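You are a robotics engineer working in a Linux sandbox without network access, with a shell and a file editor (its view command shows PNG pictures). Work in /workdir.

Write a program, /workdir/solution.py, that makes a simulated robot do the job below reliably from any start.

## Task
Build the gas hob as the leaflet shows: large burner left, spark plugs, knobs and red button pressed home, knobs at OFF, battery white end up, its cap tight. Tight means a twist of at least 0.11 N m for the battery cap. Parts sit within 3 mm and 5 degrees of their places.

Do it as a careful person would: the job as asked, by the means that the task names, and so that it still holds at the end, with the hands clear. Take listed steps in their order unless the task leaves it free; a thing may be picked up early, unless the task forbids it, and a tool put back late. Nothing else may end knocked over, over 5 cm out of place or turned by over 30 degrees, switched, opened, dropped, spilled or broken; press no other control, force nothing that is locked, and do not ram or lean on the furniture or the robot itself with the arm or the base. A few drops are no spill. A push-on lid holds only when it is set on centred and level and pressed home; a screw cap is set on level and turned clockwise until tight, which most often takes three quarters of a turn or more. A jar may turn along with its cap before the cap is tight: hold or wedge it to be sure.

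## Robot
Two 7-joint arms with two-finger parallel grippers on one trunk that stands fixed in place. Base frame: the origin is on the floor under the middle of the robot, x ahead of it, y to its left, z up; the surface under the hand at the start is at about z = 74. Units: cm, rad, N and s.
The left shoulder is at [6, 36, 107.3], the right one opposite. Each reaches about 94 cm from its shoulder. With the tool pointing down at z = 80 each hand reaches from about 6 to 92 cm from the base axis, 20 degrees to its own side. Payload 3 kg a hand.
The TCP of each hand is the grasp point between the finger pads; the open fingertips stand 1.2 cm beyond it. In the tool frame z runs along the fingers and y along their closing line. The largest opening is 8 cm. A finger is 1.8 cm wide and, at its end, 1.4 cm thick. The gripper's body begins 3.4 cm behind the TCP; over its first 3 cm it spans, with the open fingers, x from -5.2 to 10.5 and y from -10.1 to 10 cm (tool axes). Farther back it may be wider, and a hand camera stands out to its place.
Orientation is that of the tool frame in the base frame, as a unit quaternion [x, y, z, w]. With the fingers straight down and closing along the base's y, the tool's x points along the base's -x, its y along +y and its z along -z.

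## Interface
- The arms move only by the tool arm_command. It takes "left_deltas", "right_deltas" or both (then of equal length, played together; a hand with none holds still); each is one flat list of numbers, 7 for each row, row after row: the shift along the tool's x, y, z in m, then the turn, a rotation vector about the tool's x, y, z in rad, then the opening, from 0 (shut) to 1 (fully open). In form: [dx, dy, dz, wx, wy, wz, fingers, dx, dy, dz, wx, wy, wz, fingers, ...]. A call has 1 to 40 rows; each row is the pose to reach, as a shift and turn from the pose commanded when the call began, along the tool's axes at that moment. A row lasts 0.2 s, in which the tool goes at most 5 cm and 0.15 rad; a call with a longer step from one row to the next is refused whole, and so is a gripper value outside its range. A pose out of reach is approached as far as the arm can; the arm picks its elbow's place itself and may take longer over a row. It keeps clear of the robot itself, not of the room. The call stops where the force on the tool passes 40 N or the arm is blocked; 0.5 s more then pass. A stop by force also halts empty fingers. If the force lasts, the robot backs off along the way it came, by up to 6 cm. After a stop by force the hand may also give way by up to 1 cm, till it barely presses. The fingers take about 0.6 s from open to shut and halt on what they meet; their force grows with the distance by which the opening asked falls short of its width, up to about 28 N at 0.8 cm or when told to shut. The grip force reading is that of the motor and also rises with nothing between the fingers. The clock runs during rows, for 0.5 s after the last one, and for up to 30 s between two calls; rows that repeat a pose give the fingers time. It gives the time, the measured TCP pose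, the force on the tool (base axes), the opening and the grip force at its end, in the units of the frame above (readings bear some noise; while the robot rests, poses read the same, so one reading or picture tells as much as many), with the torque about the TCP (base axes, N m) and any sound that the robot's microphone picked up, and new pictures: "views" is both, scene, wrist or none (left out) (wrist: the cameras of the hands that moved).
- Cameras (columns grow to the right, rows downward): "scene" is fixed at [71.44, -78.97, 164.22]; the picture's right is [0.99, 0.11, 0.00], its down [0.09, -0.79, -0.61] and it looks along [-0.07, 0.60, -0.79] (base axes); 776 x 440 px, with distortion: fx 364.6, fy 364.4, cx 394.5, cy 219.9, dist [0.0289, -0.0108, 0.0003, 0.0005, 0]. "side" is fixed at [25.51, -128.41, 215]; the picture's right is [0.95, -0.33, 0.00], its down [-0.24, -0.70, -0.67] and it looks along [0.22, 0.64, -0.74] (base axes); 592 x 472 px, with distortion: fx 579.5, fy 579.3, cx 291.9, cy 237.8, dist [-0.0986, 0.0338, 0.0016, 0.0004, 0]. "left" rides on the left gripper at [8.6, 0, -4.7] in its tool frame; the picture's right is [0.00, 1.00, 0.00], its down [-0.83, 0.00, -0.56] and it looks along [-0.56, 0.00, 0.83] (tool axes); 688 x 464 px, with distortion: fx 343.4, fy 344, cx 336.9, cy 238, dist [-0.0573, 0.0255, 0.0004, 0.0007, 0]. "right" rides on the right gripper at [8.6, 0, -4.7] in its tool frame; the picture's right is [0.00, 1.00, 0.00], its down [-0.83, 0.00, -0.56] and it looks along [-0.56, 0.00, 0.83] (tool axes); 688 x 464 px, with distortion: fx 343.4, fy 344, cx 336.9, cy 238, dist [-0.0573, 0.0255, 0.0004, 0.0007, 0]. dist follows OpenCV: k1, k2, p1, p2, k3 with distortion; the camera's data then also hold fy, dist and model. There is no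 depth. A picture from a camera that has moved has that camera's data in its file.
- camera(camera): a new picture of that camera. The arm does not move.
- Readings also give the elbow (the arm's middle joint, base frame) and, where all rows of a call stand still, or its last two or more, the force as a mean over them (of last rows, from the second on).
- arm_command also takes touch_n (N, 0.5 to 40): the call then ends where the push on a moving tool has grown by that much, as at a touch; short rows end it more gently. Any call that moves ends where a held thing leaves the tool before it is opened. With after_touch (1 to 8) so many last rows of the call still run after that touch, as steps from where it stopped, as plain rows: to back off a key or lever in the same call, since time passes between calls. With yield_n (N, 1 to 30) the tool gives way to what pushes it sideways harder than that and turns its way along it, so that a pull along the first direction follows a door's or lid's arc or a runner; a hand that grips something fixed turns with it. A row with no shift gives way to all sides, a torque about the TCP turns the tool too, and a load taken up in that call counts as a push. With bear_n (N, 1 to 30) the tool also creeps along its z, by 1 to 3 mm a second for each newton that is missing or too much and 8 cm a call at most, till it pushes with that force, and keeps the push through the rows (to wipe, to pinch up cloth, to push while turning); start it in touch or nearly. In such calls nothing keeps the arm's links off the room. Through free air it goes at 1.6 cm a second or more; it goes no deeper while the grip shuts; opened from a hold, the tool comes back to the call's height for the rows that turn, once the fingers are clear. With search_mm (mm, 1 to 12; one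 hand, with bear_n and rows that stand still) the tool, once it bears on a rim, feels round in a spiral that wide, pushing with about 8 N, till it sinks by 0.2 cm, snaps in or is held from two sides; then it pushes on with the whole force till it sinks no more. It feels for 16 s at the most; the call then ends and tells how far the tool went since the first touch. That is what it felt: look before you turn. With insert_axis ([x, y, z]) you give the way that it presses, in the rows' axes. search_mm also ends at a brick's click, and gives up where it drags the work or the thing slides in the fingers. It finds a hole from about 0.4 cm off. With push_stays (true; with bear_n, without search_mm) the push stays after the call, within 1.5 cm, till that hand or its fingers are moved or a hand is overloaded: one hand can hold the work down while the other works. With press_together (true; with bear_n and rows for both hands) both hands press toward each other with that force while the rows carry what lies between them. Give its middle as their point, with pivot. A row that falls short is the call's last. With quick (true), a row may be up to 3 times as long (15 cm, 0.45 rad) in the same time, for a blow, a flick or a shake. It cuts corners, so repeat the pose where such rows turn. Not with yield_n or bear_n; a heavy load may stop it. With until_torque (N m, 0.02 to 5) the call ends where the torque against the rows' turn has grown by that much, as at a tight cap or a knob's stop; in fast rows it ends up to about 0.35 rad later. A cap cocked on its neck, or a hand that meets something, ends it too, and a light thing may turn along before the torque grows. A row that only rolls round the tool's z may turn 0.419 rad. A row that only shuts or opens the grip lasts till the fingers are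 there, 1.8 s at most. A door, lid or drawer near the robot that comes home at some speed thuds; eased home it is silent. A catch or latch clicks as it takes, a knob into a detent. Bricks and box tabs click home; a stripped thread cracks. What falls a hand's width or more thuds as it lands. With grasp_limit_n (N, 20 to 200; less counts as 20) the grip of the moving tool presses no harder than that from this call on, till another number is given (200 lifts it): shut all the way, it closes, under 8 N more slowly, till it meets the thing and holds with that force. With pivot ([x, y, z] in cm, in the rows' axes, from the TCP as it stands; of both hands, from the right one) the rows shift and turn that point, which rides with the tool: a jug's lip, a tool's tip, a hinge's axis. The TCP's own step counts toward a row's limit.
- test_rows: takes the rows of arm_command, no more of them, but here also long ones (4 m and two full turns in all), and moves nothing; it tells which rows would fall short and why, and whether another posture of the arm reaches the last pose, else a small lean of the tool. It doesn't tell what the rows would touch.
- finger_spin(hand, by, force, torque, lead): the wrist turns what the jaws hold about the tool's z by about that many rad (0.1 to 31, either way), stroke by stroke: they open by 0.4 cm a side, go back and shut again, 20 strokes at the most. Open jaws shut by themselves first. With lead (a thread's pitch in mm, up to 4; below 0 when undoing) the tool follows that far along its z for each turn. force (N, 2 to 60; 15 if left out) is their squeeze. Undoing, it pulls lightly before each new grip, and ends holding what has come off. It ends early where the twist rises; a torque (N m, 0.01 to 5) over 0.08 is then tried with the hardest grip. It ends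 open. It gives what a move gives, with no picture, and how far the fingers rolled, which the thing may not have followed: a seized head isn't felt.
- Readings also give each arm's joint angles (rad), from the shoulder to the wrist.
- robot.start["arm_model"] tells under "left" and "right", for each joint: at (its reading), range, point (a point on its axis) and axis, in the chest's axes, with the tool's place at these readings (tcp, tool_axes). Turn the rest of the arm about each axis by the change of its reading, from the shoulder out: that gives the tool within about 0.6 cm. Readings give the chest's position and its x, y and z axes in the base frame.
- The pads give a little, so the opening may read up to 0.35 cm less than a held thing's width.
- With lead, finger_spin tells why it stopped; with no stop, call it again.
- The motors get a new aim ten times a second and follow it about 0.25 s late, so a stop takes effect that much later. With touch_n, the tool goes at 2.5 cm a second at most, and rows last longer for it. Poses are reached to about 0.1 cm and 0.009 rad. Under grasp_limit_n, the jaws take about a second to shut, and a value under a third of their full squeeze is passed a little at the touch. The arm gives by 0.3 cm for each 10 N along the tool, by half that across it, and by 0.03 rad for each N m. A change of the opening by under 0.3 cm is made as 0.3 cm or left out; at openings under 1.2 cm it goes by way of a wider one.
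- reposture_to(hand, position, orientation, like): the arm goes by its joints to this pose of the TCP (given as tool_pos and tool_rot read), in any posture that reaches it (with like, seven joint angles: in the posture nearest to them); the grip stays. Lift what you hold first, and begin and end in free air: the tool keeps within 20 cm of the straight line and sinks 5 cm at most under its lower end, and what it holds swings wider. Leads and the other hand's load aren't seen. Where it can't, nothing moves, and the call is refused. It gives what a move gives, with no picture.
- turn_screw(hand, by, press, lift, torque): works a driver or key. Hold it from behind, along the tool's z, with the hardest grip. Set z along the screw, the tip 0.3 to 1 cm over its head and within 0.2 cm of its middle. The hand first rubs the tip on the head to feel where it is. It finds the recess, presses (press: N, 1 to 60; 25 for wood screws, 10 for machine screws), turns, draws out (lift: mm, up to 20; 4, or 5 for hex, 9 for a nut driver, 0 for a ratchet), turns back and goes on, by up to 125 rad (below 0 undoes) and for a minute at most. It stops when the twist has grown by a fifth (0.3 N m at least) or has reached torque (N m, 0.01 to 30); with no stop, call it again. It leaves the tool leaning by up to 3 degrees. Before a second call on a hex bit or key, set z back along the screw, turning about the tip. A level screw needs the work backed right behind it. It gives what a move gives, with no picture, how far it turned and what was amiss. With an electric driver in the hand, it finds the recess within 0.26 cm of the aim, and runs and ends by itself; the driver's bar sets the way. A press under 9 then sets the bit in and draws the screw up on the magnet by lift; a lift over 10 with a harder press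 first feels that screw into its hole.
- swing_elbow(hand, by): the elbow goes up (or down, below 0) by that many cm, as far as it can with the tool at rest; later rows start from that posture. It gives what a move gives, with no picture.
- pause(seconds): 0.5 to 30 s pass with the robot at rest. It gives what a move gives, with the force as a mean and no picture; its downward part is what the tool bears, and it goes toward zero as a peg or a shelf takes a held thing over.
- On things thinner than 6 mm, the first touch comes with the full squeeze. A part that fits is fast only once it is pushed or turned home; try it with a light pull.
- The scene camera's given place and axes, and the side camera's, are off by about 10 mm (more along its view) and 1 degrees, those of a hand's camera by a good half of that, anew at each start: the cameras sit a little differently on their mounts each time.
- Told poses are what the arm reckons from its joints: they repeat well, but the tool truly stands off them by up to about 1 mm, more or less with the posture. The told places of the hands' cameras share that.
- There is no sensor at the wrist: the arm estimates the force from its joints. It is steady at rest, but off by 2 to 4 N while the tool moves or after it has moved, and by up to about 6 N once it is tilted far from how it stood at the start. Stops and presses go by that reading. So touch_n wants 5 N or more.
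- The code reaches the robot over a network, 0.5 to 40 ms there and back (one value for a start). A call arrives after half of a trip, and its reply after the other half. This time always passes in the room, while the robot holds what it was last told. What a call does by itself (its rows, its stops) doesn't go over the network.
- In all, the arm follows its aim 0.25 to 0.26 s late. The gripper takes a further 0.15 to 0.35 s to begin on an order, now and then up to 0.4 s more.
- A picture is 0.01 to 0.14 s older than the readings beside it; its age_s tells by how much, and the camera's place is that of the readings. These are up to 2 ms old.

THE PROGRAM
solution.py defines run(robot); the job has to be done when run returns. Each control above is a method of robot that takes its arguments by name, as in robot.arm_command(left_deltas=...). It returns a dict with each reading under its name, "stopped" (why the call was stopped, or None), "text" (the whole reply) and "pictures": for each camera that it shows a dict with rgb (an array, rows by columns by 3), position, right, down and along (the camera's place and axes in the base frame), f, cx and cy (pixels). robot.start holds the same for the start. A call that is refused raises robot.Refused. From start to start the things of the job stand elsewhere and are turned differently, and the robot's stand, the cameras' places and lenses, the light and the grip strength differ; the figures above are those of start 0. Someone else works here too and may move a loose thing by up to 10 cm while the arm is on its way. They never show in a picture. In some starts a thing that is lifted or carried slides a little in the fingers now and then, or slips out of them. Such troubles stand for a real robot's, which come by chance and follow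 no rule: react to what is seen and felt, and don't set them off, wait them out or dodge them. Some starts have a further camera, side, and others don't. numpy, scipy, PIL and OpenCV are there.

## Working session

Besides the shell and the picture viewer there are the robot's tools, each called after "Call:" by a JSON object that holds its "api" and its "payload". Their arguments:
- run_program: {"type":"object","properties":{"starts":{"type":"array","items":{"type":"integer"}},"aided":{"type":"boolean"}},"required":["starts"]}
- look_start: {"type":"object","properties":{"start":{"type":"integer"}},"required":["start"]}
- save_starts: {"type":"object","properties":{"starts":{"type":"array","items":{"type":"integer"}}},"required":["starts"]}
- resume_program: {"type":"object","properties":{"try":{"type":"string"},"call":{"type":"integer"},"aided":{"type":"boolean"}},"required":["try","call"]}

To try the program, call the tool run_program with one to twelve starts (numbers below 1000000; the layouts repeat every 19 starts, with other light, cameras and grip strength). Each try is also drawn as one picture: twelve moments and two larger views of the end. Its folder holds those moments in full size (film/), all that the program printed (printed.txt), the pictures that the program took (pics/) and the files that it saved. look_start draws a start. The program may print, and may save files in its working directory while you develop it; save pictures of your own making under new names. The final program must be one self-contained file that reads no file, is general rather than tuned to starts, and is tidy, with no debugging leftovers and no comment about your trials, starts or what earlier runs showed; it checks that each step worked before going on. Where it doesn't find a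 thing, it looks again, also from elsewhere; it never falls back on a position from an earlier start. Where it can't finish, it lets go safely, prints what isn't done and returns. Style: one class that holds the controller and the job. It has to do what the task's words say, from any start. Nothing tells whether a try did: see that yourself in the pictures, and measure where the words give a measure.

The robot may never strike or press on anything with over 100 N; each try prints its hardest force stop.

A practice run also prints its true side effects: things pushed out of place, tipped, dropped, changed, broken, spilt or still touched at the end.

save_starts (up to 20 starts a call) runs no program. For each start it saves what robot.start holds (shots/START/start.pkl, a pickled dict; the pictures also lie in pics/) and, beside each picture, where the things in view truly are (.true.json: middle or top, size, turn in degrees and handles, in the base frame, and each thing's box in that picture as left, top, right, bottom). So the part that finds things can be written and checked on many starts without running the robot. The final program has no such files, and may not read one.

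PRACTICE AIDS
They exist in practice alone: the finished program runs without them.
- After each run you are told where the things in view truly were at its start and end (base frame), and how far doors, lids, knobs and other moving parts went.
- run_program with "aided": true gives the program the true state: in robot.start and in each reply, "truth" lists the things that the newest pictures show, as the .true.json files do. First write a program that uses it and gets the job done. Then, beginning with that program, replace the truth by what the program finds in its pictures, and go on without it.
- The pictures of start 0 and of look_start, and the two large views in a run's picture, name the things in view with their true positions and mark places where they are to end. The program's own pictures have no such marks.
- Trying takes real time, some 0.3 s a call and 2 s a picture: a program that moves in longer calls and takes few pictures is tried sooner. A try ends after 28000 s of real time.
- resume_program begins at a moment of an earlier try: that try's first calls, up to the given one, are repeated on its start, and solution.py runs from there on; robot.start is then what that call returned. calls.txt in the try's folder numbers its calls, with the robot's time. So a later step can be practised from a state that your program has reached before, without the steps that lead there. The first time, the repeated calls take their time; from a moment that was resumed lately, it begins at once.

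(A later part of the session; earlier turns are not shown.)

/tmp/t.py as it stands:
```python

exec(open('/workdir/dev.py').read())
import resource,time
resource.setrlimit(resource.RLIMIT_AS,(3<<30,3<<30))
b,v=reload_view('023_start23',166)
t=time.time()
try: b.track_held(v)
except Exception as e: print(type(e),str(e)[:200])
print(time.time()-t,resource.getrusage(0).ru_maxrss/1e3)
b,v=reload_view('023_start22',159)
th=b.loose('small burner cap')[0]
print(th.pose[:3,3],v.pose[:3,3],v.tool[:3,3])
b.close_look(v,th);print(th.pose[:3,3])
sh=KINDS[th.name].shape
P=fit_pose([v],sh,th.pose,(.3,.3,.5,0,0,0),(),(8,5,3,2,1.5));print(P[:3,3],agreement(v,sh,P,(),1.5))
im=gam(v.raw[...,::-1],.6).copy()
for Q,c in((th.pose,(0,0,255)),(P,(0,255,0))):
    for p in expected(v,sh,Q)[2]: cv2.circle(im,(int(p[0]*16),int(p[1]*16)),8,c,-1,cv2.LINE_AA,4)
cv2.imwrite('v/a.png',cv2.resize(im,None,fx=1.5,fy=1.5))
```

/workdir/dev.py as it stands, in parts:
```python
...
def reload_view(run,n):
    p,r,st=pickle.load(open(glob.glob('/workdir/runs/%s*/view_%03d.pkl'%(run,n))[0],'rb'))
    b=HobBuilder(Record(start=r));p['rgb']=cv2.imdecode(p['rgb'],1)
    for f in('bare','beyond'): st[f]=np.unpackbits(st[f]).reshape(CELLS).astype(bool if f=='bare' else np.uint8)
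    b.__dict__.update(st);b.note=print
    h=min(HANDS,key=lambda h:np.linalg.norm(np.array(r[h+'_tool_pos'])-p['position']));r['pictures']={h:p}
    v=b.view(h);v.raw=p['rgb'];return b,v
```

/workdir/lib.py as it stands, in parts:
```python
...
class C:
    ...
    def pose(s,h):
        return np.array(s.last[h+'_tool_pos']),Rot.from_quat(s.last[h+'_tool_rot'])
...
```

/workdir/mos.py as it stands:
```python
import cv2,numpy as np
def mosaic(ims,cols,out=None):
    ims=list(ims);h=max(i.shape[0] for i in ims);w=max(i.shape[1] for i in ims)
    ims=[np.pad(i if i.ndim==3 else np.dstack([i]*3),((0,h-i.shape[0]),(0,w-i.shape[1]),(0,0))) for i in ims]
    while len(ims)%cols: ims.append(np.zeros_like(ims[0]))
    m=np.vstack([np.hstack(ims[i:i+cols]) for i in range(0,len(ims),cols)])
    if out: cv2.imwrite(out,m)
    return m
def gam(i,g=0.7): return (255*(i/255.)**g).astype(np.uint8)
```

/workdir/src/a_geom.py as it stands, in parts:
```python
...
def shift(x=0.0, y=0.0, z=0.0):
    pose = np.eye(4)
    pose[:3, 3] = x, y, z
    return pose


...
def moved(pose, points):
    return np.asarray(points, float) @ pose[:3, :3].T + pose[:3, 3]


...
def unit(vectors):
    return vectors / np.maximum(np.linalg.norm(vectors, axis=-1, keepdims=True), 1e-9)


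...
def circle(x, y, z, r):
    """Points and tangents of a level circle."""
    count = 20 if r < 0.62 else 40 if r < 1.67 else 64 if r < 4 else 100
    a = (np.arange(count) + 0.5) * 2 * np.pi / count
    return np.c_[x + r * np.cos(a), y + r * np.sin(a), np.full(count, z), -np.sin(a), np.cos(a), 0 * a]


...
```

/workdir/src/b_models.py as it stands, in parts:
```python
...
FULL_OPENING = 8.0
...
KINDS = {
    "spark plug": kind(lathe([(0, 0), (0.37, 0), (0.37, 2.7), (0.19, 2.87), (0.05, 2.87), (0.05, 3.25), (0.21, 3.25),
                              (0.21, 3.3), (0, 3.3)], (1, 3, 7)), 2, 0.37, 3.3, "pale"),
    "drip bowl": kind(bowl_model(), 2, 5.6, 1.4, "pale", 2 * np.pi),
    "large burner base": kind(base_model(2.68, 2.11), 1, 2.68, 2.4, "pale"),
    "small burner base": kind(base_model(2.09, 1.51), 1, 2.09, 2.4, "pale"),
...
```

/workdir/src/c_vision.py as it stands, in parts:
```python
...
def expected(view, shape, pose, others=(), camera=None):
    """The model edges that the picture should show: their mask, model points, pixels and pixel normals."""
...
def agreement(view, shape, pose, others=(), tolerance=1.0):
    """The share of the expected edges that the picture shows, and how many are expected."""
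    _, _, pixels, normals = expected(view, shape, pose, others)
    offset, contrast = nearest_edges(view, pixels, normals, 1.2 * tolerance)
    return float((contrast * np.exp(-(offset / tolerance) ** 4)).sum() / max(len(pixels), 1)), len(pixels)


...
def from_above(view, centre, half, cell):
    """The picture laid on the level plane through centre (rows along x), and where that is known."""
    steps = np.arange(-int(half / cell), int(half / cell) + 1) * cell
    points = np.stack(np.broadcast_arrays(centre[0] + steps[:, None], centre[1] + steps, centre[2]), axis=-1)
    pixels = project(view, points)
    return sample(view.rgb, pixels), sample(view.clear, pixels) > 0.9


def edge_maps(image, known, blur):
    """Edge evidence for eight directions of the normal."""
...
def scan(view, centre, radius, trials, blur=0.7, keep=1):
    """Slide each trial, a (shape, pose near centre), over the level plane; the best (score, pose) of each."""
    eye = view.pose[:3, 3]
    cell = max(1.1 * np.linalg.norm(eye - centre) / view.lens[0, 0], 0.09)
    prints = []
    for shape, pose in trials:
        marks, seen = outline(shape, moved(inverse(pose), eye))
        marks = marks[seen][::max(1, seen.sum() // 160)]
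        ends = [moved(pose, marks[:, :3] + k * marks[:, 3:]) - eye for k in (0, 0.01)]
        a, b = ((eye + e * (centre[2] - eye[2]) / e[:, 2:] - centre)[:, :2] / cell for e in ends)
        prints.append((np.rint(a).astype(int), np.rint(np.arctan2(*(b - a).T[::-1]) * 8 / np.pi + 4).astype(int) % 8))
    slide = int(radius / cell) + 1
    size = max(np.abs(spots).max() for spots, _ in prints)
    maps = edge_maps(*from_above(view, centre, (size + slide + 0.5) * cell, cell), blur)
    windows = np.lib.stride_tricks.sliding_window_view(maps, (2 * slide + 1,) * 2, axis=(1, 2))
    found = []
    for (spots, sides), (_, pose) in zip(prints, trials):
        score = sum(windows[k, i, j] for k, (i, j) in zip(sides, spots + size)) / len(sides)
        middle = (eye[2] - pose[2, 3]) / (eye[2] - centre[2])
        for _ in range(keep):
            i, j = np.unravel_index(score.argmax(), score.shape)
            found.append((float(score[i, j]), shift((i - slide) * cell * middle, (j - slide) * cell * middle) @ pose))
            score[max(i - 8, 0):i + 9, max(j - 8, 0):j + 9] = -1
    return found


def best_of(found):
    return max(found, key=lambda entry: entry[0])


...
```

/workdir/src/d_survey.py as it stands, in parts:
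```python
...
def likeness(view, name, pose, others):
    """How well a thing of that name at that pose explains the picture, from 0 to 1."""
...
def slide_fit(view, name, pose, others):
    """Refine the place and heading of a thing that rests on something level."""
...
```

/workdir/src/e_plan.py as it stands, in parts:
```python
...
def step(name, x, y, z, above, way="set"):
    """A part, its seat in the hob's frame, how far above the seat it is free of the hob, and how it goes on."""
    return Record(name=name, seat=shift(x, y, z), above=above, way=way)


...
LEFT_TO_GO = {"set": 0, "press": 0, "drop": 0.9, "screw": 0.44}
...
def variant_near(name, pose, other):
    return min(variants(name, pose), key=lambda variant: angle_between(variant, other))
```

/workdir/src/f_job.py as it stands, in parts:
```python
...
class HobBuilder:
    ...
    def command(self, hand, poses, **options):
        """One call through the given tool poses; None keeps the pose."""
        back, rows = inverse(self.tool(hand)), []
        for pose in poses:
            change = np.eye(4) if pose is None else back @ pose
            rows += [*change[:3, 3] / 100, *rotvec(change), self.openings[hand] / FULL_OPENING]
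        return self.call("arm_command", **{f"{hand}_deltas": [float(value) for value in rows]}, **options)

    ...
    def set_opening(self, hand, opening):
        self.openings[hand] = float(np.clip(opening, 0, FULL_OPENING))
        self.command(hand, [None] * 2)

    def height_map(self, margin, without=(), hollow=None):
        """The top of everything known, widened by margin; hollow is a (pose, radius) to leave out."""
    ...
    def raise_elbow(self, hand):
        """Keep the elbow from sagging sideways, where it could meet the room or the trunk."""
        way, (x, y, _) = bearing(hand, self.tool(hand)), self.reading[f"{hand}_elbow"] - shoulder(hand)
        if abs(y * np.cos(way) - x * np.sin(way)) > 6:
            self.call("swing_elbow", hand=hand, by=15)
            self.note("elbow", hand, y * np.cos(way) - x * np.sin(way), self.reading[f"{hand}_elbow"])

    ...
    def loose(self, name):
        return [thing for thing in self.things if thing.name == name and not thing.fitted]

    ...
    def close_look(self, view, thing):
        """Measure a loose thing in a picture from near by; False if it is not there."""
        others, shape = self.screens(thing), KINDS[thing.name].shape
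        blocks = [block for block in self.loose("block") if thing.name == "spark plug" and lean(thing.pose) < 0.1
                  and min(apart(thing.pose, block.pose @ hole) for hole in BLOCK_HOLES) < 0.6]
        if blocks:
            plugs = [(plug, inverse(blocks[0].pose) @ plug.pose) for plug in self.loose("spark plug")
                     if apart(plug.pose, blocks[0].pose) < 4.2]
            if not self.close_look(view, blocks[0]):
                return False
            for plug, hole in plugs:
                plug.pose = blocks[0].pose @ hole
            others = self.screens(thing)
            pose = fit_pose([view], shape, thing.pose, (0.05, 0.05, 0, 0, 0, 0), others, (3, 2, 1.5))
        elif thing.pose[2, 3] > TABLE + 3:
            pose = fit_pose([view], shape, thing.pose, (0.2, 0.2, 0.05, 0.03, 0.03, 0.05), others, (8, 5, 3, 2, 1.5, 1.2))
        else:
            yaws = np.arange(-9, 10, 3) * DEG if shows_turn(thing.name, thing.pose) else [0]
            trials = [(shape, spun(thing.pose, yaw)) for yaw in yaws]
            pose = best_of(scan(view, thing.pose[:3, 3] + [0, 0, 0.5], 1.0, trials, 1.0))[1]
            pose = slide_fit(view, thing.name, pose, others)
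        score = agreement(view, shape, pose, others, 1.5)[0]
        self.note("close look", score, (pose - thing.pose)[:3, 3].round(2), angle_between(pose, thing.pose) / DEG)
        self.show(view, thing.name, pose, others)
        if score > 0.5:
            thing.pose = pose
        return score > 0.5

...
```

```bash
cd /workdir; sed -n 350,700p src/f_job.py; cat devhook.py; cat build.py; cat dev.py; cat lg.py; cat sh.py
```

```text
        if self.held:
            others.append((KINDS[self.held.name].shape, view.tool @ self.held.pose))
        pose = fit_pose([view], HOB, self.hob, (0.1, 0.1, 0.01, 0, 0, 0.003), others, (6, 4, 2.5, 1.5, 1.2))
        score, count = agreement(view, HOB, pose, others, 1.5)
        self.note("hob", score, count, (pose - self.hob)[:3, 3].round(2), (heading(pose) - heading(self.hob)) / DEG)
        return pose

    # ------------------------------------------------------------ planning

    def maps_at(self, name, pose, *without):
        """Height maps with a tight, a fair and a wide margin around a part's place."""
        hollow = None if name in ("drip bowl", "pan support") or lean(pose) > 0.1 else (pose, KINDS[name].radius + 0.35)
        return [self.height_map(margin, without, hollow) for margin in (0.25, 0.5, 1.0)]

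    def cheapest_turn(self, hand, name, hold, pose, maps):
        """The least (cost, variant of the pose) for the hand at a part; what was tried in vain costs more."""
        fingers, best = finger_skin(hold.ready, hold.width), (np.inf, None)
        options = [(strain(hand, variant @ hold.pose), variant) for variant in variants(name, pose)]
        for cost, variant in sorted(options, key=lambda option: option[0]):
            if cost >= best[0]:
                break
            tool = variant @ hold.pose
            cost += 8 * abs(tool[2, 1]) + max(strain(hand, shift(z=9) @ tool) - 9, 0)
            cost += sum(1.5 for pose in self.tried if apart(pose, tool) < 2 and angle_between(pose, tool) < 35 * DEG)
            for heights, room, penalty in zip(maps, (0.15, 0.4, 0.8), (np.inf, 1.5, 0.5)):
                if headroom(heights, tool, fingers) < 0.02 or headroom(heights, tool, BODY_SKIN) < room:
                    cost += penalty
                    break
            if cost < best[0]:
                best = cost, variant
        return best

    def plan(self, thing, goal, source=None):
        """The best hand, hold and turns for taking a thing to a goal, or None."""
        source = thing.pose if source is None else source
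        here, there = self.maps_at(thing.name, source, thing), self.maps_at(thing.name, goal, thing)
        best = Record(cost=np.inf)
        for hold in sorted(HOLDS[thing.name], key=lambda hold: hold.cost):
            for hand in HANDS:
                if hold.cost < best.cost:
                    taking, start = self.cheapest_turn(hand, thing.name, hold, source, here)
                    if hold.cost + taking < best.cost:
                        setting, end = self.cheapest_turn(hand, thing.name, hold, goal, there)
                        if hold.cost + taking + setting < best.cost:
                            best = Record(cost=hold.cost + taking + setting, thing=thing, hand=hand, hold=hold,
                                          source=start, goal=end)
        return best if best.cost < np.inf else None

    def free_spots(self, name, *near):
        """Upright poses on bare table, those with much room and near the given poses first; then some on the hob."""
        heights = self.height_map(0)
        free = (heights < TABLE + 0.1) & (grown(self.beyond, 16) == 0)
        room = (cv2.distanceTransform(free.astype(np.uint8), cv2.DIST_L2, 5) * CELL - KINDS[name].radius)[::8, ::8]
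        points = cell_points(TABLE)[::8, ::8]
        costs = sum(np.linalg.norm(points - pose[:3, 3], axis=-1) for pose in near) / len(near) - 2 * np.minimum(room, 9)
        costs[room < 1.5] = np.inf
        spots = []
        while len(spots) < 8 and costs.min() < np.inf:
            point = points[np.unravel_index(costs.argmin(), costs.shape)]
            costs[np.linalg.norm(points - point, axis=-1) < 8] = np.inf
            spots.append(shift(*point))
        if KINDS[name].radius < 1:
            spots += [self.hob @ shift(-11, y, 0) for y in (4.2, -4.2, 14.5, -14.5)]
        return [spot @ turn(z=yaw * DEG) for spot in spots for yaw in ((0, 60, 120) if KINDS[name].period else (0,))]

    def relay(self, thing, goal):
        """A plan that takes a thing to a spot from which it can reach the goal, or None."""
        for spot in self.free_spots(thing.name, thing.pose, goal):
            plan = self.plan(thing, spot)
            if plan and self.plan(thing, goal, plan.goal):
                return plan
        return None

    def clearing(self, thing):
        """A plan that takes the nearest loose part out of a thing's way, or None."""
        neighbours = [(apart(other.pose, thing.pose) - KINDS[other.name].radius, other) for other in self.others(thing)
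                      if other.name in HOLDS and not other.fitted]
        for gap, other in sorted(neighbours, key=lambda entry: entry[0]):
            for spot in self.free_spots(other.name, other.pose) if gap < 10 else []:
                plan = apart(spot, thing.pose) > 12 + KINDS[other.name].radius and self.plan(other, spot)
                if plan:
                    return plan
        return None

    # ------------------------------------------------------------ taking and setting down

    def take(self, plan):
        hand, thing, hold = plan.hand, plan.thing, plan.hold
        self.note("plan", thing.name, hand, plan.cost, *[(stance(hand, p @ hold.pose) * [1, 1, 1, 57.3, 57.3, 57.3]).round(0) for p in (plan.source, plan.goal)])
        self.openings[hand], before = hold.ready, thing.pose
        self.tried.append(plan.source @ hold.pose)
        if not self.close_look(self.look(hand, shift(z=9) @ plan.source @ hold.pose), thing):
            self.forget(thing)
            raise Setback(f"the {thing.name} is not where it was")
        if angle_between(before, thing.pose) > 10 * DEG:
            raise Setback(f"the {thing.name} has turned")
        source = thing.pose @ inverse(before) @ plan.source
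        grasp = source @ hold.pose
        clear = moved(source, SKINS[thing.name])[:, 2].max() - moved(grasp, finger_skin(hold.ready))[:, 2].min() + 0.6
        self.move(hand, shift(z=clear + 1) @ grasp, shift(z=clear) @ grasp)
        self.settle(hand, shift(z=clear) @ grasp)
        for _ in range(3):
            if self.move(hand, grasp, pace=0.5, touch_n=10) or (self.tool(hand) - grasp)[2, 3] < 0.15:
                break
        else:
            self.forget(thing)
            raise Setback(f"the hand met something at the {thing.name}")
        self.settle(hand, grasp)
        self.set_opening(hand, hold.grip)
        opening = self.reading[f"{hand}_opening"]
        self.note("gripped", opening, (self.tool(hand) - grasp)[:3, 3].round(2), self.reading[f"{hand}_ft_force"])
        if abs(opening - hold.width + 0.1) > 0.4:
            self.forget(thing)
            self.set_opening(hand, hold.ready)
            raise Setback(f"the {thing.name} was missed")
        pose = inverse(self.tool(hand)) @ source
        pose[1, 3] = inverse(hold.pose)[1, 3]
        self.things, self.tried = self.others(thing), []
        self.held = Record(name=thing.name, hand=hand, hold=hold, pose=pose, opening=opening)
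        self.move(hand, shift(z=2) @ grasp, pace=1.0)

    def reachable_turn(self, goal):
        """The goal, turned if need be so that the hand has room there with the part as it now lies; or None."""
        held = self.held
        hold = Record(**{**vars(held.hold), "pose": inverse(held.pose)})
        if angle_between(hold.pose, held.hold.pose) < 3 * DEG:
            return goal
        return self.cheapest_turn(held.hand, held.name, hold, goal, self.maps_at(held.name, goal))[1]

    def line_up(self, goal, above):
        """Bring the held part just over its goal; that goal as the hand's camera shows it."""
        hand, hob = self.held.hand, self.hob
        for _ in range(4):
            view = self.look(hand, shift(z=above + 1.0) @ hob @ inverse(self.hob) @ goal @ inverse(self.held.pose))
            self.track_held(view)
            if goal[2, 3] > TABLE + 1:
                hob = self.track_hob(view)
            goal = self.reachable_turn(goal)
            if goal is None:
                raise Setback(f"the {self.held.name} has slid too far in the fingers")
            seen = hob @ inverse(self.hob) @ goal
            tool = seen @ inverse(self.held.pose)
            if apart(tool, view.tool) < 0.5 and angle_between(tool, view.tool) < 4 * DEG:
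                self.command(hand, [shift(z=above + 0.6) @ tool, shift(z=above + 0.2) @ tool])
                self.settle(hand, shift(z=above + 0.2) @ tool)
                return seen
        raise Setback(f"the {self.held.name} could not be lined up")

    def gap(self, goal):
        """How far the held part is above its goal."""
        return (self.tool(self.held.hand) @ self.held.pose - goal)[2, 3]

    def lower(self, goal):
        """Lower the held part until it rests."""
        hand, self.snapped = self.held.hand, False
        self.move(hand, shift(z=-0.15) @ goal @ inverse(self.held.pose), pace=0.25, touch_n=10)
        self.note("lowered", (self.tool(hand) @ self.held.pose - goal)[:3, 3].round(2), self.reading[f"{hand}_ft_force"])
        if self.gap(goal) > 0.12:
            self.bear(hand, 7)
            self.note("borne", (self.tool(hand) @ self.held.pose - goal)[:3, 3].round(2), self.reading[f"{hand}_ft_force"])

    def let_go(self, pose):
        """Open the fingers on a part that rests at the pose and draw back; the thing and a picture of it."""
        held = self.held
        self.ease(held.hand)
        self.held, thing = None, Record(name=held.name, pose=pose, fitted=False)
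        self.things.append(thing)
        self.set_opening(held.hand, held.hold.ready)
        tool = self.tool(held.hand)
        self.note("opened", (tool @ held.pose - pose)[:3, 3].round(2), self.reading[f"{held.hand}_ft_force"])
        self.move(held.hand, shift(z=2) @ tool, shift(z=8) @ tool, pace=2.5, views="wrist")
        return thing, self.view(held.hand)

    def shift_part(self, plan):
        """Move a loose part to a free spot."""
        self.take(plan)
        self.set_down(plan.goal)

    def set_down(self, spot):
        spot = self.line_up(spot, 0.5)
        self.lower(spot)
        thing, view = self.let_go(spot)
        if not self.close_look(view, thing):
            self.forget(thing)

    def put_aside(self):
        """Set the held part down on the nearest spot that will do, by feel alone."""
        held = self.held
        hold = Record(**{**vars(held.hold), "pose": inverse(held.pose)})
        for rest in KINDS[held.name].rests:
            for spot in self.free_spots(held.name, self.tool(held.hand)):
                maps = self.maps_at(held.name, spot @ rest)
                pose = self.cheapest_turn(held.hand, held.name, hold, spot @ rest, maps)[1]
                if pose is not None:
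                    self.travel(held.hand, shift(z=3) @ pose @ hold.pose)
                    self.lower(pose)
                    return self.forget(self.let_go(pose)[0])
        raise Setback(f"there is no room to put the {held.name} down")

    # ------------------------------------------------------------ fitting the parts

    def fetch(self, step):
        """Take up a part for the step, by way of a free spot if need be; its seat, turned as planned."""
        goal = self.hob @ shift(z=LEFT_TO_GO[step.way]) @ step.seat
        for _ in range(4):
            if self.missing(step.name) and (step.name in self.leads or not self.loose(step.name)):
                self.find(step.name)
                self.leads.pop(step.name, None)
            things = self.loose(step.name)
            plans = [plan for plan in (self.plan(thing, goal) for thing in things) if plan]
            if plans:
                plan = min(plans, key=lambda plan: plan.cost + 0.01 * apart(plan.source, plan.goal))
                self.take(plan)
                return plan.goal
            detours = itertools.chain((self.relay(thing, goal) for thing in things), map(self.clearing, things))
            plan = next(filter(None, detours), None)
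            if plan is None:
                break
            self.shift_part(plan)
        raise Setback(f"the {step.name} cannot be reached")

    def seat_part(self, step, goal):
        """Bring the held part home; where it then sits."""
        hand = self.held.hand
        for _ in range(3):
            seat = self.line_up(goal, step.above - LEFT_TO_GO[step.way])
            self.lower(seat)
            if step.way == "press":
                self.bear(hand, 12, 20, 26, 30)
                self.note("pressed", (self.tool(hand) @ self.held.pose - seat)[:3, 3].round(2), self.reading[f"{hand}_ft_force"])
            if self.gap(seat) > 0.2 and not self.snapped:
                self.bear(hand, 28 if step.way == "press" else 8, search_mm=3)
                self.note("searched", (self.tool(hand) @ self.held.pose - seat)[:3, 3].round(2), self.reading[f"{hand}_ft_force"])
            if self.gap(seat) < 0.25 or self.snapped:
                return seat
            self.ease(hand)
        raise Setback(f"the {step.name} does not go onto its seat")

    def press_home(self, hand, thing):
        """Push on a part's top with the shut fingertips."""
        top = thing.pose @ shift(z=KINDS[thing.name].height + FINGERTIP)
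        top = shift(*top[:3, 3]) @ aim(stance(hand, self.tool(hand))[3])
        self.openings[hand] = 0
        self.travel(hand, shift(z=1.5) @ top)
        self.move(hand, top, pace=0.25, touch_n=10)
        self.bear(hand, 12, 22, 30, 30)
        self.note("pressed home", (self.tool(hand) - top)[:3, 3].round(2), self.reading[f"{hand}_ft_force"])
        self.openings[hand] = FULL_OPENING / 2
        self.move(hand, shift(z=1.5) @ top, shift(z=7) @ top, views="wrist")
        return self.view(hand)

    def start_thread(self, seat):
        """Turn the held cap onto its thread."""
        hand, axis = self.held.hand, shift(*seat[:3, 3])
        turns = [axis @ turn(z=-angle) @ inverse(axis) @ self.tool(hand) for angle in np.arange(0.1, 0.85, 0.1)]
        self.command(hand, turns, bear_n=5)

    def tighten(self, hand, seat):
        """Turn the cap clockwise, stroke by stroke, until it twice resists with more than the twist asked."""
        grip, middle, firm, total = shift(*seat[:3, 3]) @ shift(z=1.2 + FINGERTIP), -HANDS[hand] * 40 * DEG, 0, 0.0
        self.openings[hand] = 4.2
        self.travel(hand, shift(z=2.5) @ grip @ aim(middle + 1.2))
        while total < 32:
            start = shift(z=max(0.3 - total / 60, 0)) @ grip
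            self.move(hand, start @ aim(middle + 1.2))
            self.settle(hand, start @ aim(middle + 1.2))
            self.set_opening(hand, 0)
            if abs(self.reading[f"{hand}_opening"] - 2.9) > 0.3:
                raise Setback("the battery cap is not on its neck")
            slack, before = self.reading[f"{hand}_moment"][2], stance(hand, self.tool(hand))[3]
            turns = [self.tool(hand) @ turn(z=angle) for angle in np.arange(0.12, 2.41, 0.12)]
            if not self.command(hand, turns, until_torque=0.35):
                self.command(hand, [self.tool(hand) @ turn(z=angle) for angle in (0.04, 0.08, 0.12, 0.12, 0.12)])
            total += before - stance(hand, self.tool(hand))[3]
            resistance = self.reading[f"{hand}_moment"][2] - slack
            self.note("stroke", total, resistance, self.reading[f"{hand}_ft_force"])
            firm = firm + 1 if resistance > 0.18 else 0
            self.set_opening(hand, 4.2)
            if firm == 2:
                self.move(hand, shift(z=3) @ self.tool(hand), shift(z=8) @ grip @ aim(middle), views="wrist")
                return self.view(hand)
        raise Setback("the battery cap does not come tight")

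    def sits_right(self, view, thing, seat):
        """Measure a part on the hob; True if it is on its seat."""
        others, shape = self.screens(thing), KINDS[thing.name].shape
        hob = self.track_hob(view)
        seen = hob @ inverse(self.hob) @ seat
        pose = fit_pose([view], shape, seen, (0.1, 0.1, 0.1, 0.03, 0.03, 0.05), others, (8, 5, 3, 2, 1.5, 1.2))
        score, error = agreement(view, shape, pose, others, 1.5)[0], inverse(seen) @ pose
        self.note("check", score, error[:3, 3].round(2), (rotvec(error) / DEG).round(1))
        self.show(view, thing.name, pose, others)
        turned = abs(heading(error)) if KINDS[thing.name].period else 0
        good = score > 0.5 and np.hypot(*error[:2, 3]) < 0.25 and error[2, 3] < 0.3 and max(lean(error), turned) < 4 * DEG
        thing.pose = seat if good else seat @ error
        if score <= 0.5:
            self.forget(thing)
        return good

    def fit_part(self, step):
        if self.held:
            self.put_aside()
        goal = self.fetch(step)
        hand = self.held.hand
        seen = self.seat_part(step, goal)
        if step.way == "screw":
            self.start_thread(seen)
        seat = shift(z=-LEFT_TO_GO[step.way]) @ variant_near(step.name, self.hob @ step.seat, goal)
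        thing, view = self.let_go(seat)
        if step.way == "press" and not self.snapped:
            view = self.press_home(hand, Record(name=step.name, pose=seen))
        if step.way == "screw":
            view = self.tighten(hand, self.track_hob(view) @ step.seat)
        if not self.sits_right(view, thing, seat):
            raise Setback(f"the {step.name} does not sit right")
        thing.fitted = True

    def persist(self, action, *arguments):
        """Try an action until it works."""
        for attempt in range(8):
            try:
                return action(*arguments)
            except Setback as setback:
                print(f"Setback: {setback}")
                self.note("SETBACK", str(setback))
                if attempt == 7:
                    raise

    def note(self, *words):
        pass

    def show(self, *words):
        pass
import pickle,time,json,glob,os,re,sys
sys.path.insert(0,'/workdir')
from mos import mosaic,gam
np.set_printoptions(suppress=True,linewidth=200)
class Counting:
    def __init__(s,r): s.r=r;s.n=0;s.start=r.start;s.Refused=r.Refused;s.log=open('log.txt','w')
    def __getattr__(s,k):
        def f(**a):
            s.n+=1;o=getattr(s.r,k)(**a)
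            extra=[l for l in o['text'].splitlines() if not re.match(r'(left|right)[_ ]|chest|time_s|stops so far',l)]
            if extra: print('   #%d'%s.n,k,{x:y for x,y in a.items() if 'deltas' not in x},' | '.join(extra)[:400],file=s.log,flush=True)
            return o
        return f
def overlay(v,shape,pose,others,size=260,pad=25):
    _,_,px,nn=expected(v,shape,pose,others)
    if not len(px): return np.zeros((size,size,3),np.uint8)
    c=(px.min(0)+px.max(0))/2;half=np.ptp(px,axis=0).max()/2+pad;k=size/(2*half)
    A=np.array([[-k,0,size/2+k*c[0]],[0,-k,size/2+k*c[1]]])
    im=gam(cv2.warpAffine(np.clip(v.rgb,0,255).astype(np.uint8)[...,::-1],A,(size,size),flags=cv2.INTER_CUBIC),.7).copy()
    off,con=nearest_edges(v,px,nn,2)
    for p,o,cc in zip(px@A[:,:2].T+A[:,2],off,con):
        cv2.circle(im,(int(p[0]*16),int(p[1]*16)),12,(0,255,0) if abs(o)<1 and cc>.3 else (0,0,255),-1,cv2.LINE_AA,4)
    return im
class Dev(HobBuilder):
    ims=[]
    def note(s,*w): print('#%d'%s.robot.n,*[round(float(x),2) if isinstance(x,(float,np.floating)) else x for x in w],file=s.robot.log,flush=True)
    def show(s,v,name,pose,others):
        im=overlay(v,KINDS[name].shape,pose,others);cv2.putText(im,'%d'%s.robot.n,(2,14),0,.5,(255,255,0));s.ims.append(im)
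        cv2.imwrite('show_%03d_%d.png'%(s.robot.n,len(s.ims)),im)
    def view(s,hand):
        v=super().view(hand);p=dict(s.reading['pictures'][hand]);p['rgb']=cv2.imencode('.png',p['rgb'])[1]
        pickle.dump((p,{k:x for k,x in s.reading.items() if k!='pictures'},s.state()),open('view_%03d.pkl'%s.robot.n,'wb'));return v
    def state(s): return {k:(np.packbits(v) if k in('bare','beyond') else v) for k,v in s.__dict__.items() if k not in('robot','reading')}
    def key(s): return '%.0f_%.0f_%.0f_%.0f'%(*s.reading['left_tool_pos'][:2],*s.reading['right_tool_pos'][:2])
    def save(s,k):
        pickle.dump((s.robot.n,k,s.reading['time_s'],np.r_[s.reading['left_tool_pos'],s.reading['right_tool_pos']],s.state()),open('ckpt_%03d.pkl'%s.robot.n,'wb'))
    def load(s):
        n,k,t,pos,st=pickle.load(open(CFG['ckpt'],'rb'))
        assert pos is None or np.abs(pos-np.r_[s.reading['left_tool_pos'],s.reading['right_tool_pos']]).max()<.5,'wrong ckpt'
        for f in('bare','beyond'): st[f]=np.unpackbits(st[f]).reshape(CELLS).astype(bool if f=='bare' else np.uint8)
        s.__dict__.update(st);s.robot.n=n;return k
CFG=json.load(open('/workdir/cfg.json'))
def run(robot):
    t0=time.time();b=Dev(Counting(robot));k0=0
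    if robot.start['time_s']>1: k0=b.load()
    else:
        b.persist(b.get_bearings);b.note('missing',[n for n in KINDS if b.missing(n)])
    if CFG.get('script'): return exec(open('/workdir/'+CFG['script']).read(),dict(globals(),b=b))
    try:
        for k in CFG.get('steps') or range(k0,CFG.get('end',len(STEPS))):
            b.save(k);b.note('=====',k,STEPS[k].name,'wall',round(time.time()-t0))
            b.persist(b.fit_part,STEPS[k])
        b.save(k+1)
        for h in HANDS: b.park(h)
    except Setback as e: print('GAVE UP at',k,e)
import sys,glob
s=''.join(open(f).read().rstrip('\n')+'\n\n\n' for f in sorted(glob.glob('/workdir/src/*.py'))).rstrip('\n')+'\n'
if len(sys.argv)>1: s+="\n\nexec(open('/workdir/%s').read())\n"%sys.argv[1]
open('/workdir/solution.py','w').write(s)
import pickle,glob,json,sys,os
for _f in sorted(glob.glob('/workdir/src/*.py')): exec(open(_f).read())
from mos import mosaic,gam
exec(open('/workdir/devold.py').read())
def reload_view(run,n):
    p,r,st=pickle.load(open(glob.glob('/workdir/runs/%s*/view_%03d.pkl'%(run,n))[0],'rb'))
    b=HobBuilder(Record(start=r));p['rgb']=cv2.imdecode(p['rgb'],1)
    for f in('bare','beyond'): st[f]=np.unpackbits(st[f]).reshape(CELLS).astype(bool if f=='bare' else np.uint8)
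    b.__dict__.update(st);b.note=print
    h=min(HANDS,key=lambda h:np.linalg.norm(np.array(r[h+'_tool_pos'])-p['position']));r['pictures']={h:p}
    v=b.view(h);v.raw=p['rgb'];return b,v
import sys,re,glob
# brief log: only unusual lines
for d in sorted(glob.glob('/workdir/runs/%s*'%sys.argv[1])):
    print('-----',d.split('/')[-1]);step=''
    try: print(''.join(l for l in open(d+'/printed.txt') if not l.startswith('Setback'))[-900:],end='')
    except: pass
    out=[];last=None
    for l in open(d+'/log.txt'):
        l=re.sub(r"'insert_axis': \[[^]]*\]",'',l.rstrip());l=re.sub(r'; the commanded pose.*','',l)
        if '=====' in l: step=l;continue
        f=[float(x) for x in re.findall(r'-?\d+\.\d*',l)];odd=False
        w=l.split()[1] if len(l.split())>1 else ''
        if 'close look' in l: odd=f[0]<.65 or max(map(abs,f[1:3]))>.4
        elif w=='held': odd=f[1]<.65 or max(map(abs,f[2:5]))>.2 or max(map(abs,f[5:8]))>4
        elif w=='hob': odd=f[0]<.6 or max(map(abs,f[1:3]))>.3
        elif w=='lowered': odd=f[2]>.2
        elif w=='check': odd=f[0]<.7 or max(map(abs,f[1:4]))>.17 or max(map(abs,f[4:7]))>2
        elif w=='plan': odd=f[0]>3.5
        elif w in('stock',): odd=f[0]<.6
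        elif w in('bear','pressed','opened','gripped','borne','stroke','elbow'): odd='pressed home' in l
        elif 'heard: snap' in l or 'changed by as much' in l or 'torque grew' in l or l.endswith('missing []'): odd=False
        else: odd=True
        if odd:
            if step!=last: out.append(step);last=step
            out.append(l[:190])
    print('\n'.join(out[:int(sys.argv[2]) if len(sys.argv)>2 else 45]));print('last:',step)
import sys,glob,cv2,re
from mos import mosaic
d=glob.glob('runs/%s*'%sys.argv[1])[0];a,b=(int(sys.argv[2]),int(sys.argv[3])) if len(sys.argv)>3 else (0,9999)
F=sorted((int(f.split('_')[-2]),int(f.split('_')[-1][:-4]),f) for f in glob.glob(d+'/show_*.png'))
I=[cv2.imread(f) for n,_,f in F if a<=n<=b];mosaic(I,min(6,len(I)),'v/a.png')
```

```bash
cd /workdir; python3 - <<'E'
import re
p='src/f_job.py';s=open(p).read()
s=s.replace("seat = shift(z=-LEFT_TO_GO[step.way]) @ variant_near(step.name, self.hob @ step.seat, goal)","seat = variant_near(step.name, self.hob @ step.seat, goal)")
s=s.replace("- x * np.sin(way)) > 6:","- x * np.sin(way)) > 10:")
s=s.replace("""        self.openings[hand] = float(np.clip(opening, 0, FULL_OPENING))
        self.command(hand, [None] * 2)
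""","""        self.openings[hand] = float(np.clip(opening, 0, FULL_OPENING))
        if not self.command(hand, [None] * 2):
            self.command(hand, [None] * 2)
""")
open(p,'w').write(s)
p='src/c_vision.py';s=open(p).read()
old=s[s.index("        marks = marks[seen][::max(1, seen.sum() // 160)]"):s.index("        ends = [moved(pose, marks[:, :3] + k")]
new="""        ways = unit(moved(pose, marks[:, :3]) - eye)
        seen &= (ways[:, 2] < -0.25) | (ways[:, 2] <= ways[seen, 2].min())
        marks = marks[seen][::max(1, seen.sum() // 160)]
"""
s=s.replace(old,new)
open(p,'w').write(s)
E
cat /tmp/t.py; grep -n "OOM\|166" runs/023_start23/log.txt | tail -5
```

```text
exec(open('/workdir/dev.py').read())
import resource,time
b,v=reload_view('023_start23',166)
t=time.time()
try: b.track_held(v)
except Exception as e: print(type(e),str(e)[:200])
print(time.time()-t,resource.getrusage(0).ru_maxrss/1e3)
b,v=reload_view('023_start22',159)
th=b.loose('small burner cap')[0]
print(th.pose[:3,3],v.pose[:3,3],v.tool[:3,3])
b.close_look(v,th);print(th.pose[:3,3])
sh=KINDS[th.name].shape
P=fit_pose([v],sh,th.pose,(.3,.3,.5,0,0,0),(),(8,5,3,2,1.5));print(P[:3,3],agreement(v,sh,P,(),1.5))
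im=gam(v.raw[...,::-1],.6).copy()
for Q,c in((th.pose,(0,0,255)),(P,(0,255,0))):
    for p in expected(v,sh,Q)[2]: cv2.circle(im,(int(p[0]*16),int(p[1]*16)),8,c,-1,cv2.LINE_AA,4)
cv2.imwrite('v/a.png',cv2.resize(im,None,fx=1.5,fy=1.5))
```

```bash
cd /workdir; python3 - <<'E'
p='src/c_vision.py';s=open(p).read()
old=s[s.index("        ways = unit(moved(pose, marks[:, :3]) - eye)"):s.index("    slide = int(radius / cell) + 1")]
new="""        marks = marks[seen][::max(1, seen.sum() // 160)]
        ends = [moved(pose, marks[:, :3] + k * marks[:, 3:]) - eye for k in (0, 0.01)]
        a, b = ((eye + e * (centre[2] - eye[2]) / np.minimum(e[:, 2:], -0.01) - centre)[:, :2] / cell for e in ends)
        sides = np.rint(np.arctan2(*(b - a).T[::-1]) * 8 / np.pi + 4).astype(int) % 8
        prints.append((np.rint(np.clip(a, -22 / cell, 22 / cell)).astype(int), sides))
"""
s=s.replace(old,new)
open(p,'w').write(s)
E
python3 /tmp/t.py
```

```text
held 0.6752895773416852 0.6752895773416852 [-0.08  0.03  0.04] [-0.  -0.3 -0. ]
0.9286293983459473 157.868
[55.35147784 32.72318013 74.        ] [59.83138624 35.0209333  92.98961288] [54.83869177 32.45195452 84.68240944]
close look 0.6380827450919688 [0.21 0.29 0.  ] 2.995659664935449e-11
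[55.56066682 33.01179289 74.        ]
[55.51810218 32.99327091 73.66296667] (0.6899328142051768, 85)
```

View /workdir/v/a.png

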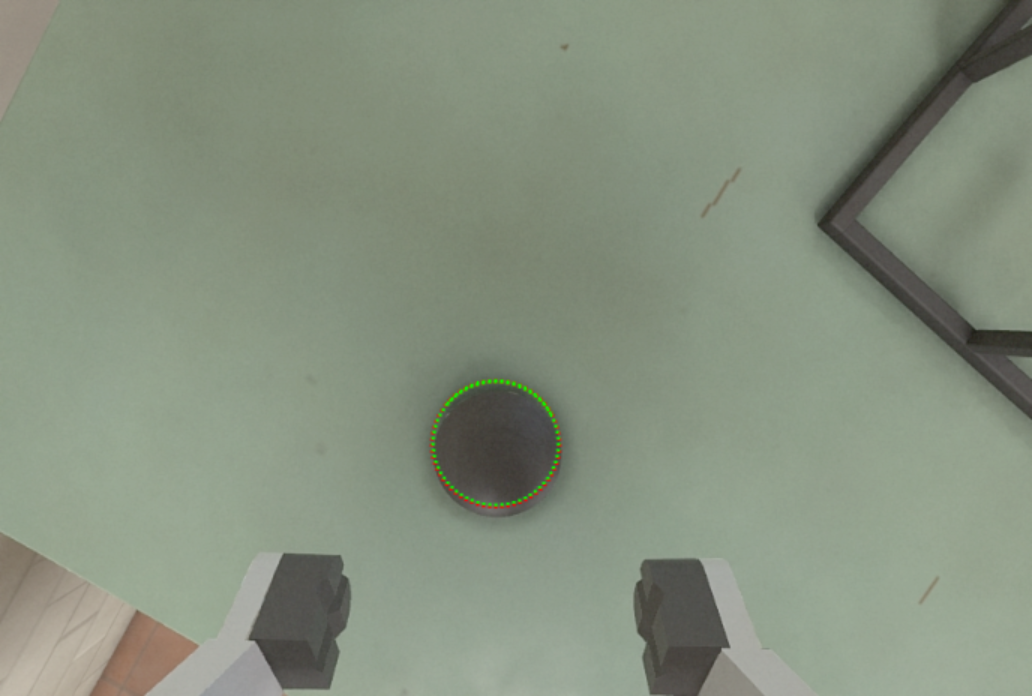

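```bash
cd /workdir; cat > /tmp/t.py <<'E'
exec(open('/workdir/dev.py').read())
b,v=reload_view('023_start22',159)
th=b.loose('small burner cap')[0]
sh=KINDS[th.name].shape
k=8;x0,y0=275,235
im=cv2.resize(gam(v.raw[...,::-1],.5)[y0:y0+125,x0:x0+115],None,fx=k,fy=k,interpolation=cv2.INTER_CUBIC)
im2=im.copy()
for p in expected(v,sh,th.pose)[2]:
    q=(p-[x0,y0]+.5)*k-.5;cv2.circle(im2,(int(q[0]*16),int(q[1]*16)),24,(0,0,255),-1,cv2.LINE_AA,4)
cv2.imwrite('v/a.png',cv2.resize(np.hstack([im,im2]),None,fx=.6,fy=.6,interpolation=cv2.INTER_AREA))
E
python3 /tmp/t.py; grep -A12 "small burner cap" runs/023_start22/log.txt | head -30
```

```text
#118 stock small burner cap 0.81
#118 stock pan support 0.84
#118 sighted large flame ring 1.05 [70.  34.9 74. ] 0.0
#118 plan large flame ring left 1.16 [70. 35. 75.  0. 10. -0.] [ 72.  -7.  84. -36.  10.   0.]
#119 close look 0.91 [0.07 0.05 0.  ] 0.0
#125 gripped 5.51 [-0.03 -0.02 -0.06] [0.6, -0.3, 0.7]
#127 held 0.8 0.8 [0.13 0.02 0.04] [-0.1 -0.1 -0.1]
#127 hob 0.83 326 [ 0.02  0.04 -0.  ] -0.01
#129 lowered [ 0.04  0.01 -0.01] [0.6, 1.3, 3.2]
#130 opened [ 0.06  0.09 -0.13] [1.1, 0.3, 1.4]
#131 hob 0.84 638 [0.03 0.03 0.  ] -0.0
#131 check 0.92 [0.08 0.02 0.13] [-0.   0.4 -0. ]
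#131 ===== 7 small flame ring wall 358
--
#157 ===== 9 small burner cap wall 408
#157 plan small burner cap right 6.47 [ 55.  33.  76. 210. -30.   0.] [ 75. -24.  85. -51. -30.   0.]
#158 elbow left 6.15 [-12.89, 38.98, 133.81]
#159 close look 0.64 [0.21 0.29 0.  ] 0.0
#162 gripped 4.49 [-0.05  0.   -0.02] [1.1, 0.5, -0.5]
#164 elbow left 6.14 [-12.89, 38.98, 133.81]
#166 held 0.36 0.98 [-0.29  0.03 -0.21] [-0.  -0.6 -0.2]
#166 hob 0.85 400 [-0.06  0.16 -0.01] 0.04
#167 elbow left 6.14 [-12.89, 38.98, 133.81]
#168 held 0.97 0.97 [ 0. -0. -0.] [0.  0.  0.1]
#168 hob 0.84 450 [-0.08  0.14 -0.  ] 0.05
#171 lowered [-0.03 -0.    0.06] [1.4, 1.1, -1.2]
#172 opened [-0.08  0.15 -0.17] [0.9, -0.1, -2.4]
#173 hob 0.84 554 [-0.08  0.14 -0.  ] 0.06
```

View /workdir/v/a.png

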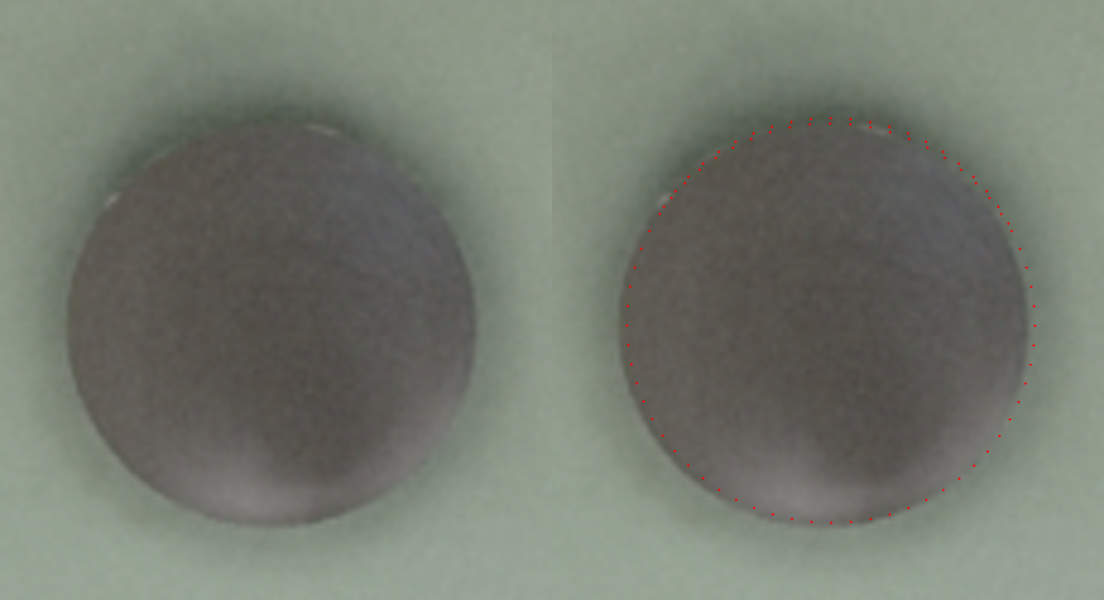

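```bash
cd /workdir; cat > /tmp/t.py <<'E'
exec(open('/workdir/dev.py').read())
b,v=reload_view('023_start22',159)
th=b.loose('small burner cap')[0]
sh=KINDS[th.name].shape
p=slide_fit(v,th.name,th.pose,());print((p-th.pose)[:3,3],agreement(v,sh,p,(),1.5),likeness(v,th.name,p,()))
for sc,q in scan(v, th.pose[:3, 3] + [0, 0, 0.5], 1.0, [(sh,th.pose)], 1.0,keep=2):
    p=slide_fit(v,th.name,q,());print(sc,(q-th.pose)[:3,3],(p-th.pose)[:3,3],agreement(v,sh,p,(),1.5),likeness(v,th.name,p,()))
im,kn=from_above(v,th.pose[:3,3]+[0,0,.5],4,.09);m=edge_maps(im,kn,1.0)
cv2.imwrite('v/a.png',cv2.resize(np.hstack([im[...,::-1],np.repeat((m.max(0)*400).clip(0,255)[...,None],3,2)]).astype(np.uint8),None,fx=5,fy=5,interpolation=cv2.INTER_NEAREST))
E
python3 /tmp/t.py
```

```text
[-0.09007713  0.02960402  0.        ] (0.8526044133208517, 87) 0.8129565897455265
0.3876197338104248 [0.2773014 0.2773014 0.       ] [0.20918899 0.28861276 0.        ] (0.6380827450919688, 85) 0.46229627452060684
0.21189023554325104 [-0.55460279  0.55460279  0.        ] [-0.4495593   0.53479089  0.        ] (0.49445294345420154, 87) 0.38374823985078493
```

View /workdir/v/a.png

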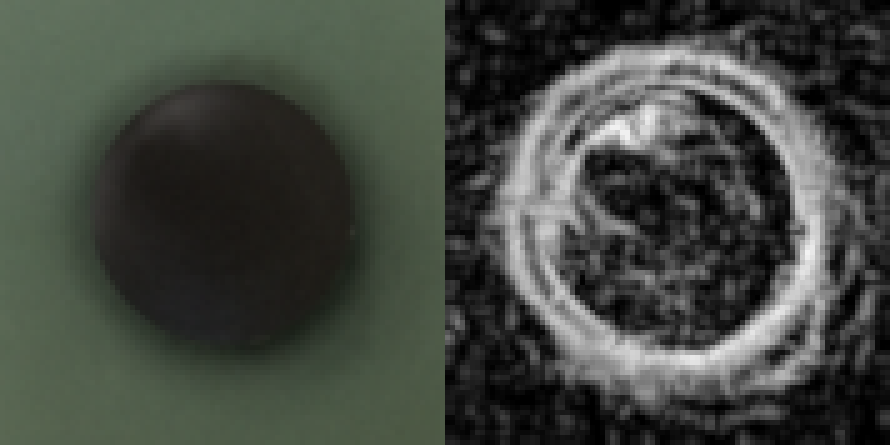

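```bash
cd /workdir; python3 - <<'E'
p='src/f_job.py';s=open(p).read()
s=s.replace("""            pose = best_of(scan(view, thing.pose[:3, 3] + [0, 0, 0.5], 1.0, trials, 1.0))[1]
            pose = slide_fit(view, thing.name, pose, others)
""","""            starts = [thing.pose, best_of(scan(view, thing.pose[:3, 3] + [0, 0, 0.5], 1.0, trials, 1.0))[1]]
            poses = [slide_fit(view, thing.name, start, others) for start in starts]
            pose = max(poses, key=lambda pose: likeness(view, thing.name, pose, others))
""")
open(p,'w').write(s)
E
python3 build.py devhook.py; cat cfg.json
```

```text
{}
```

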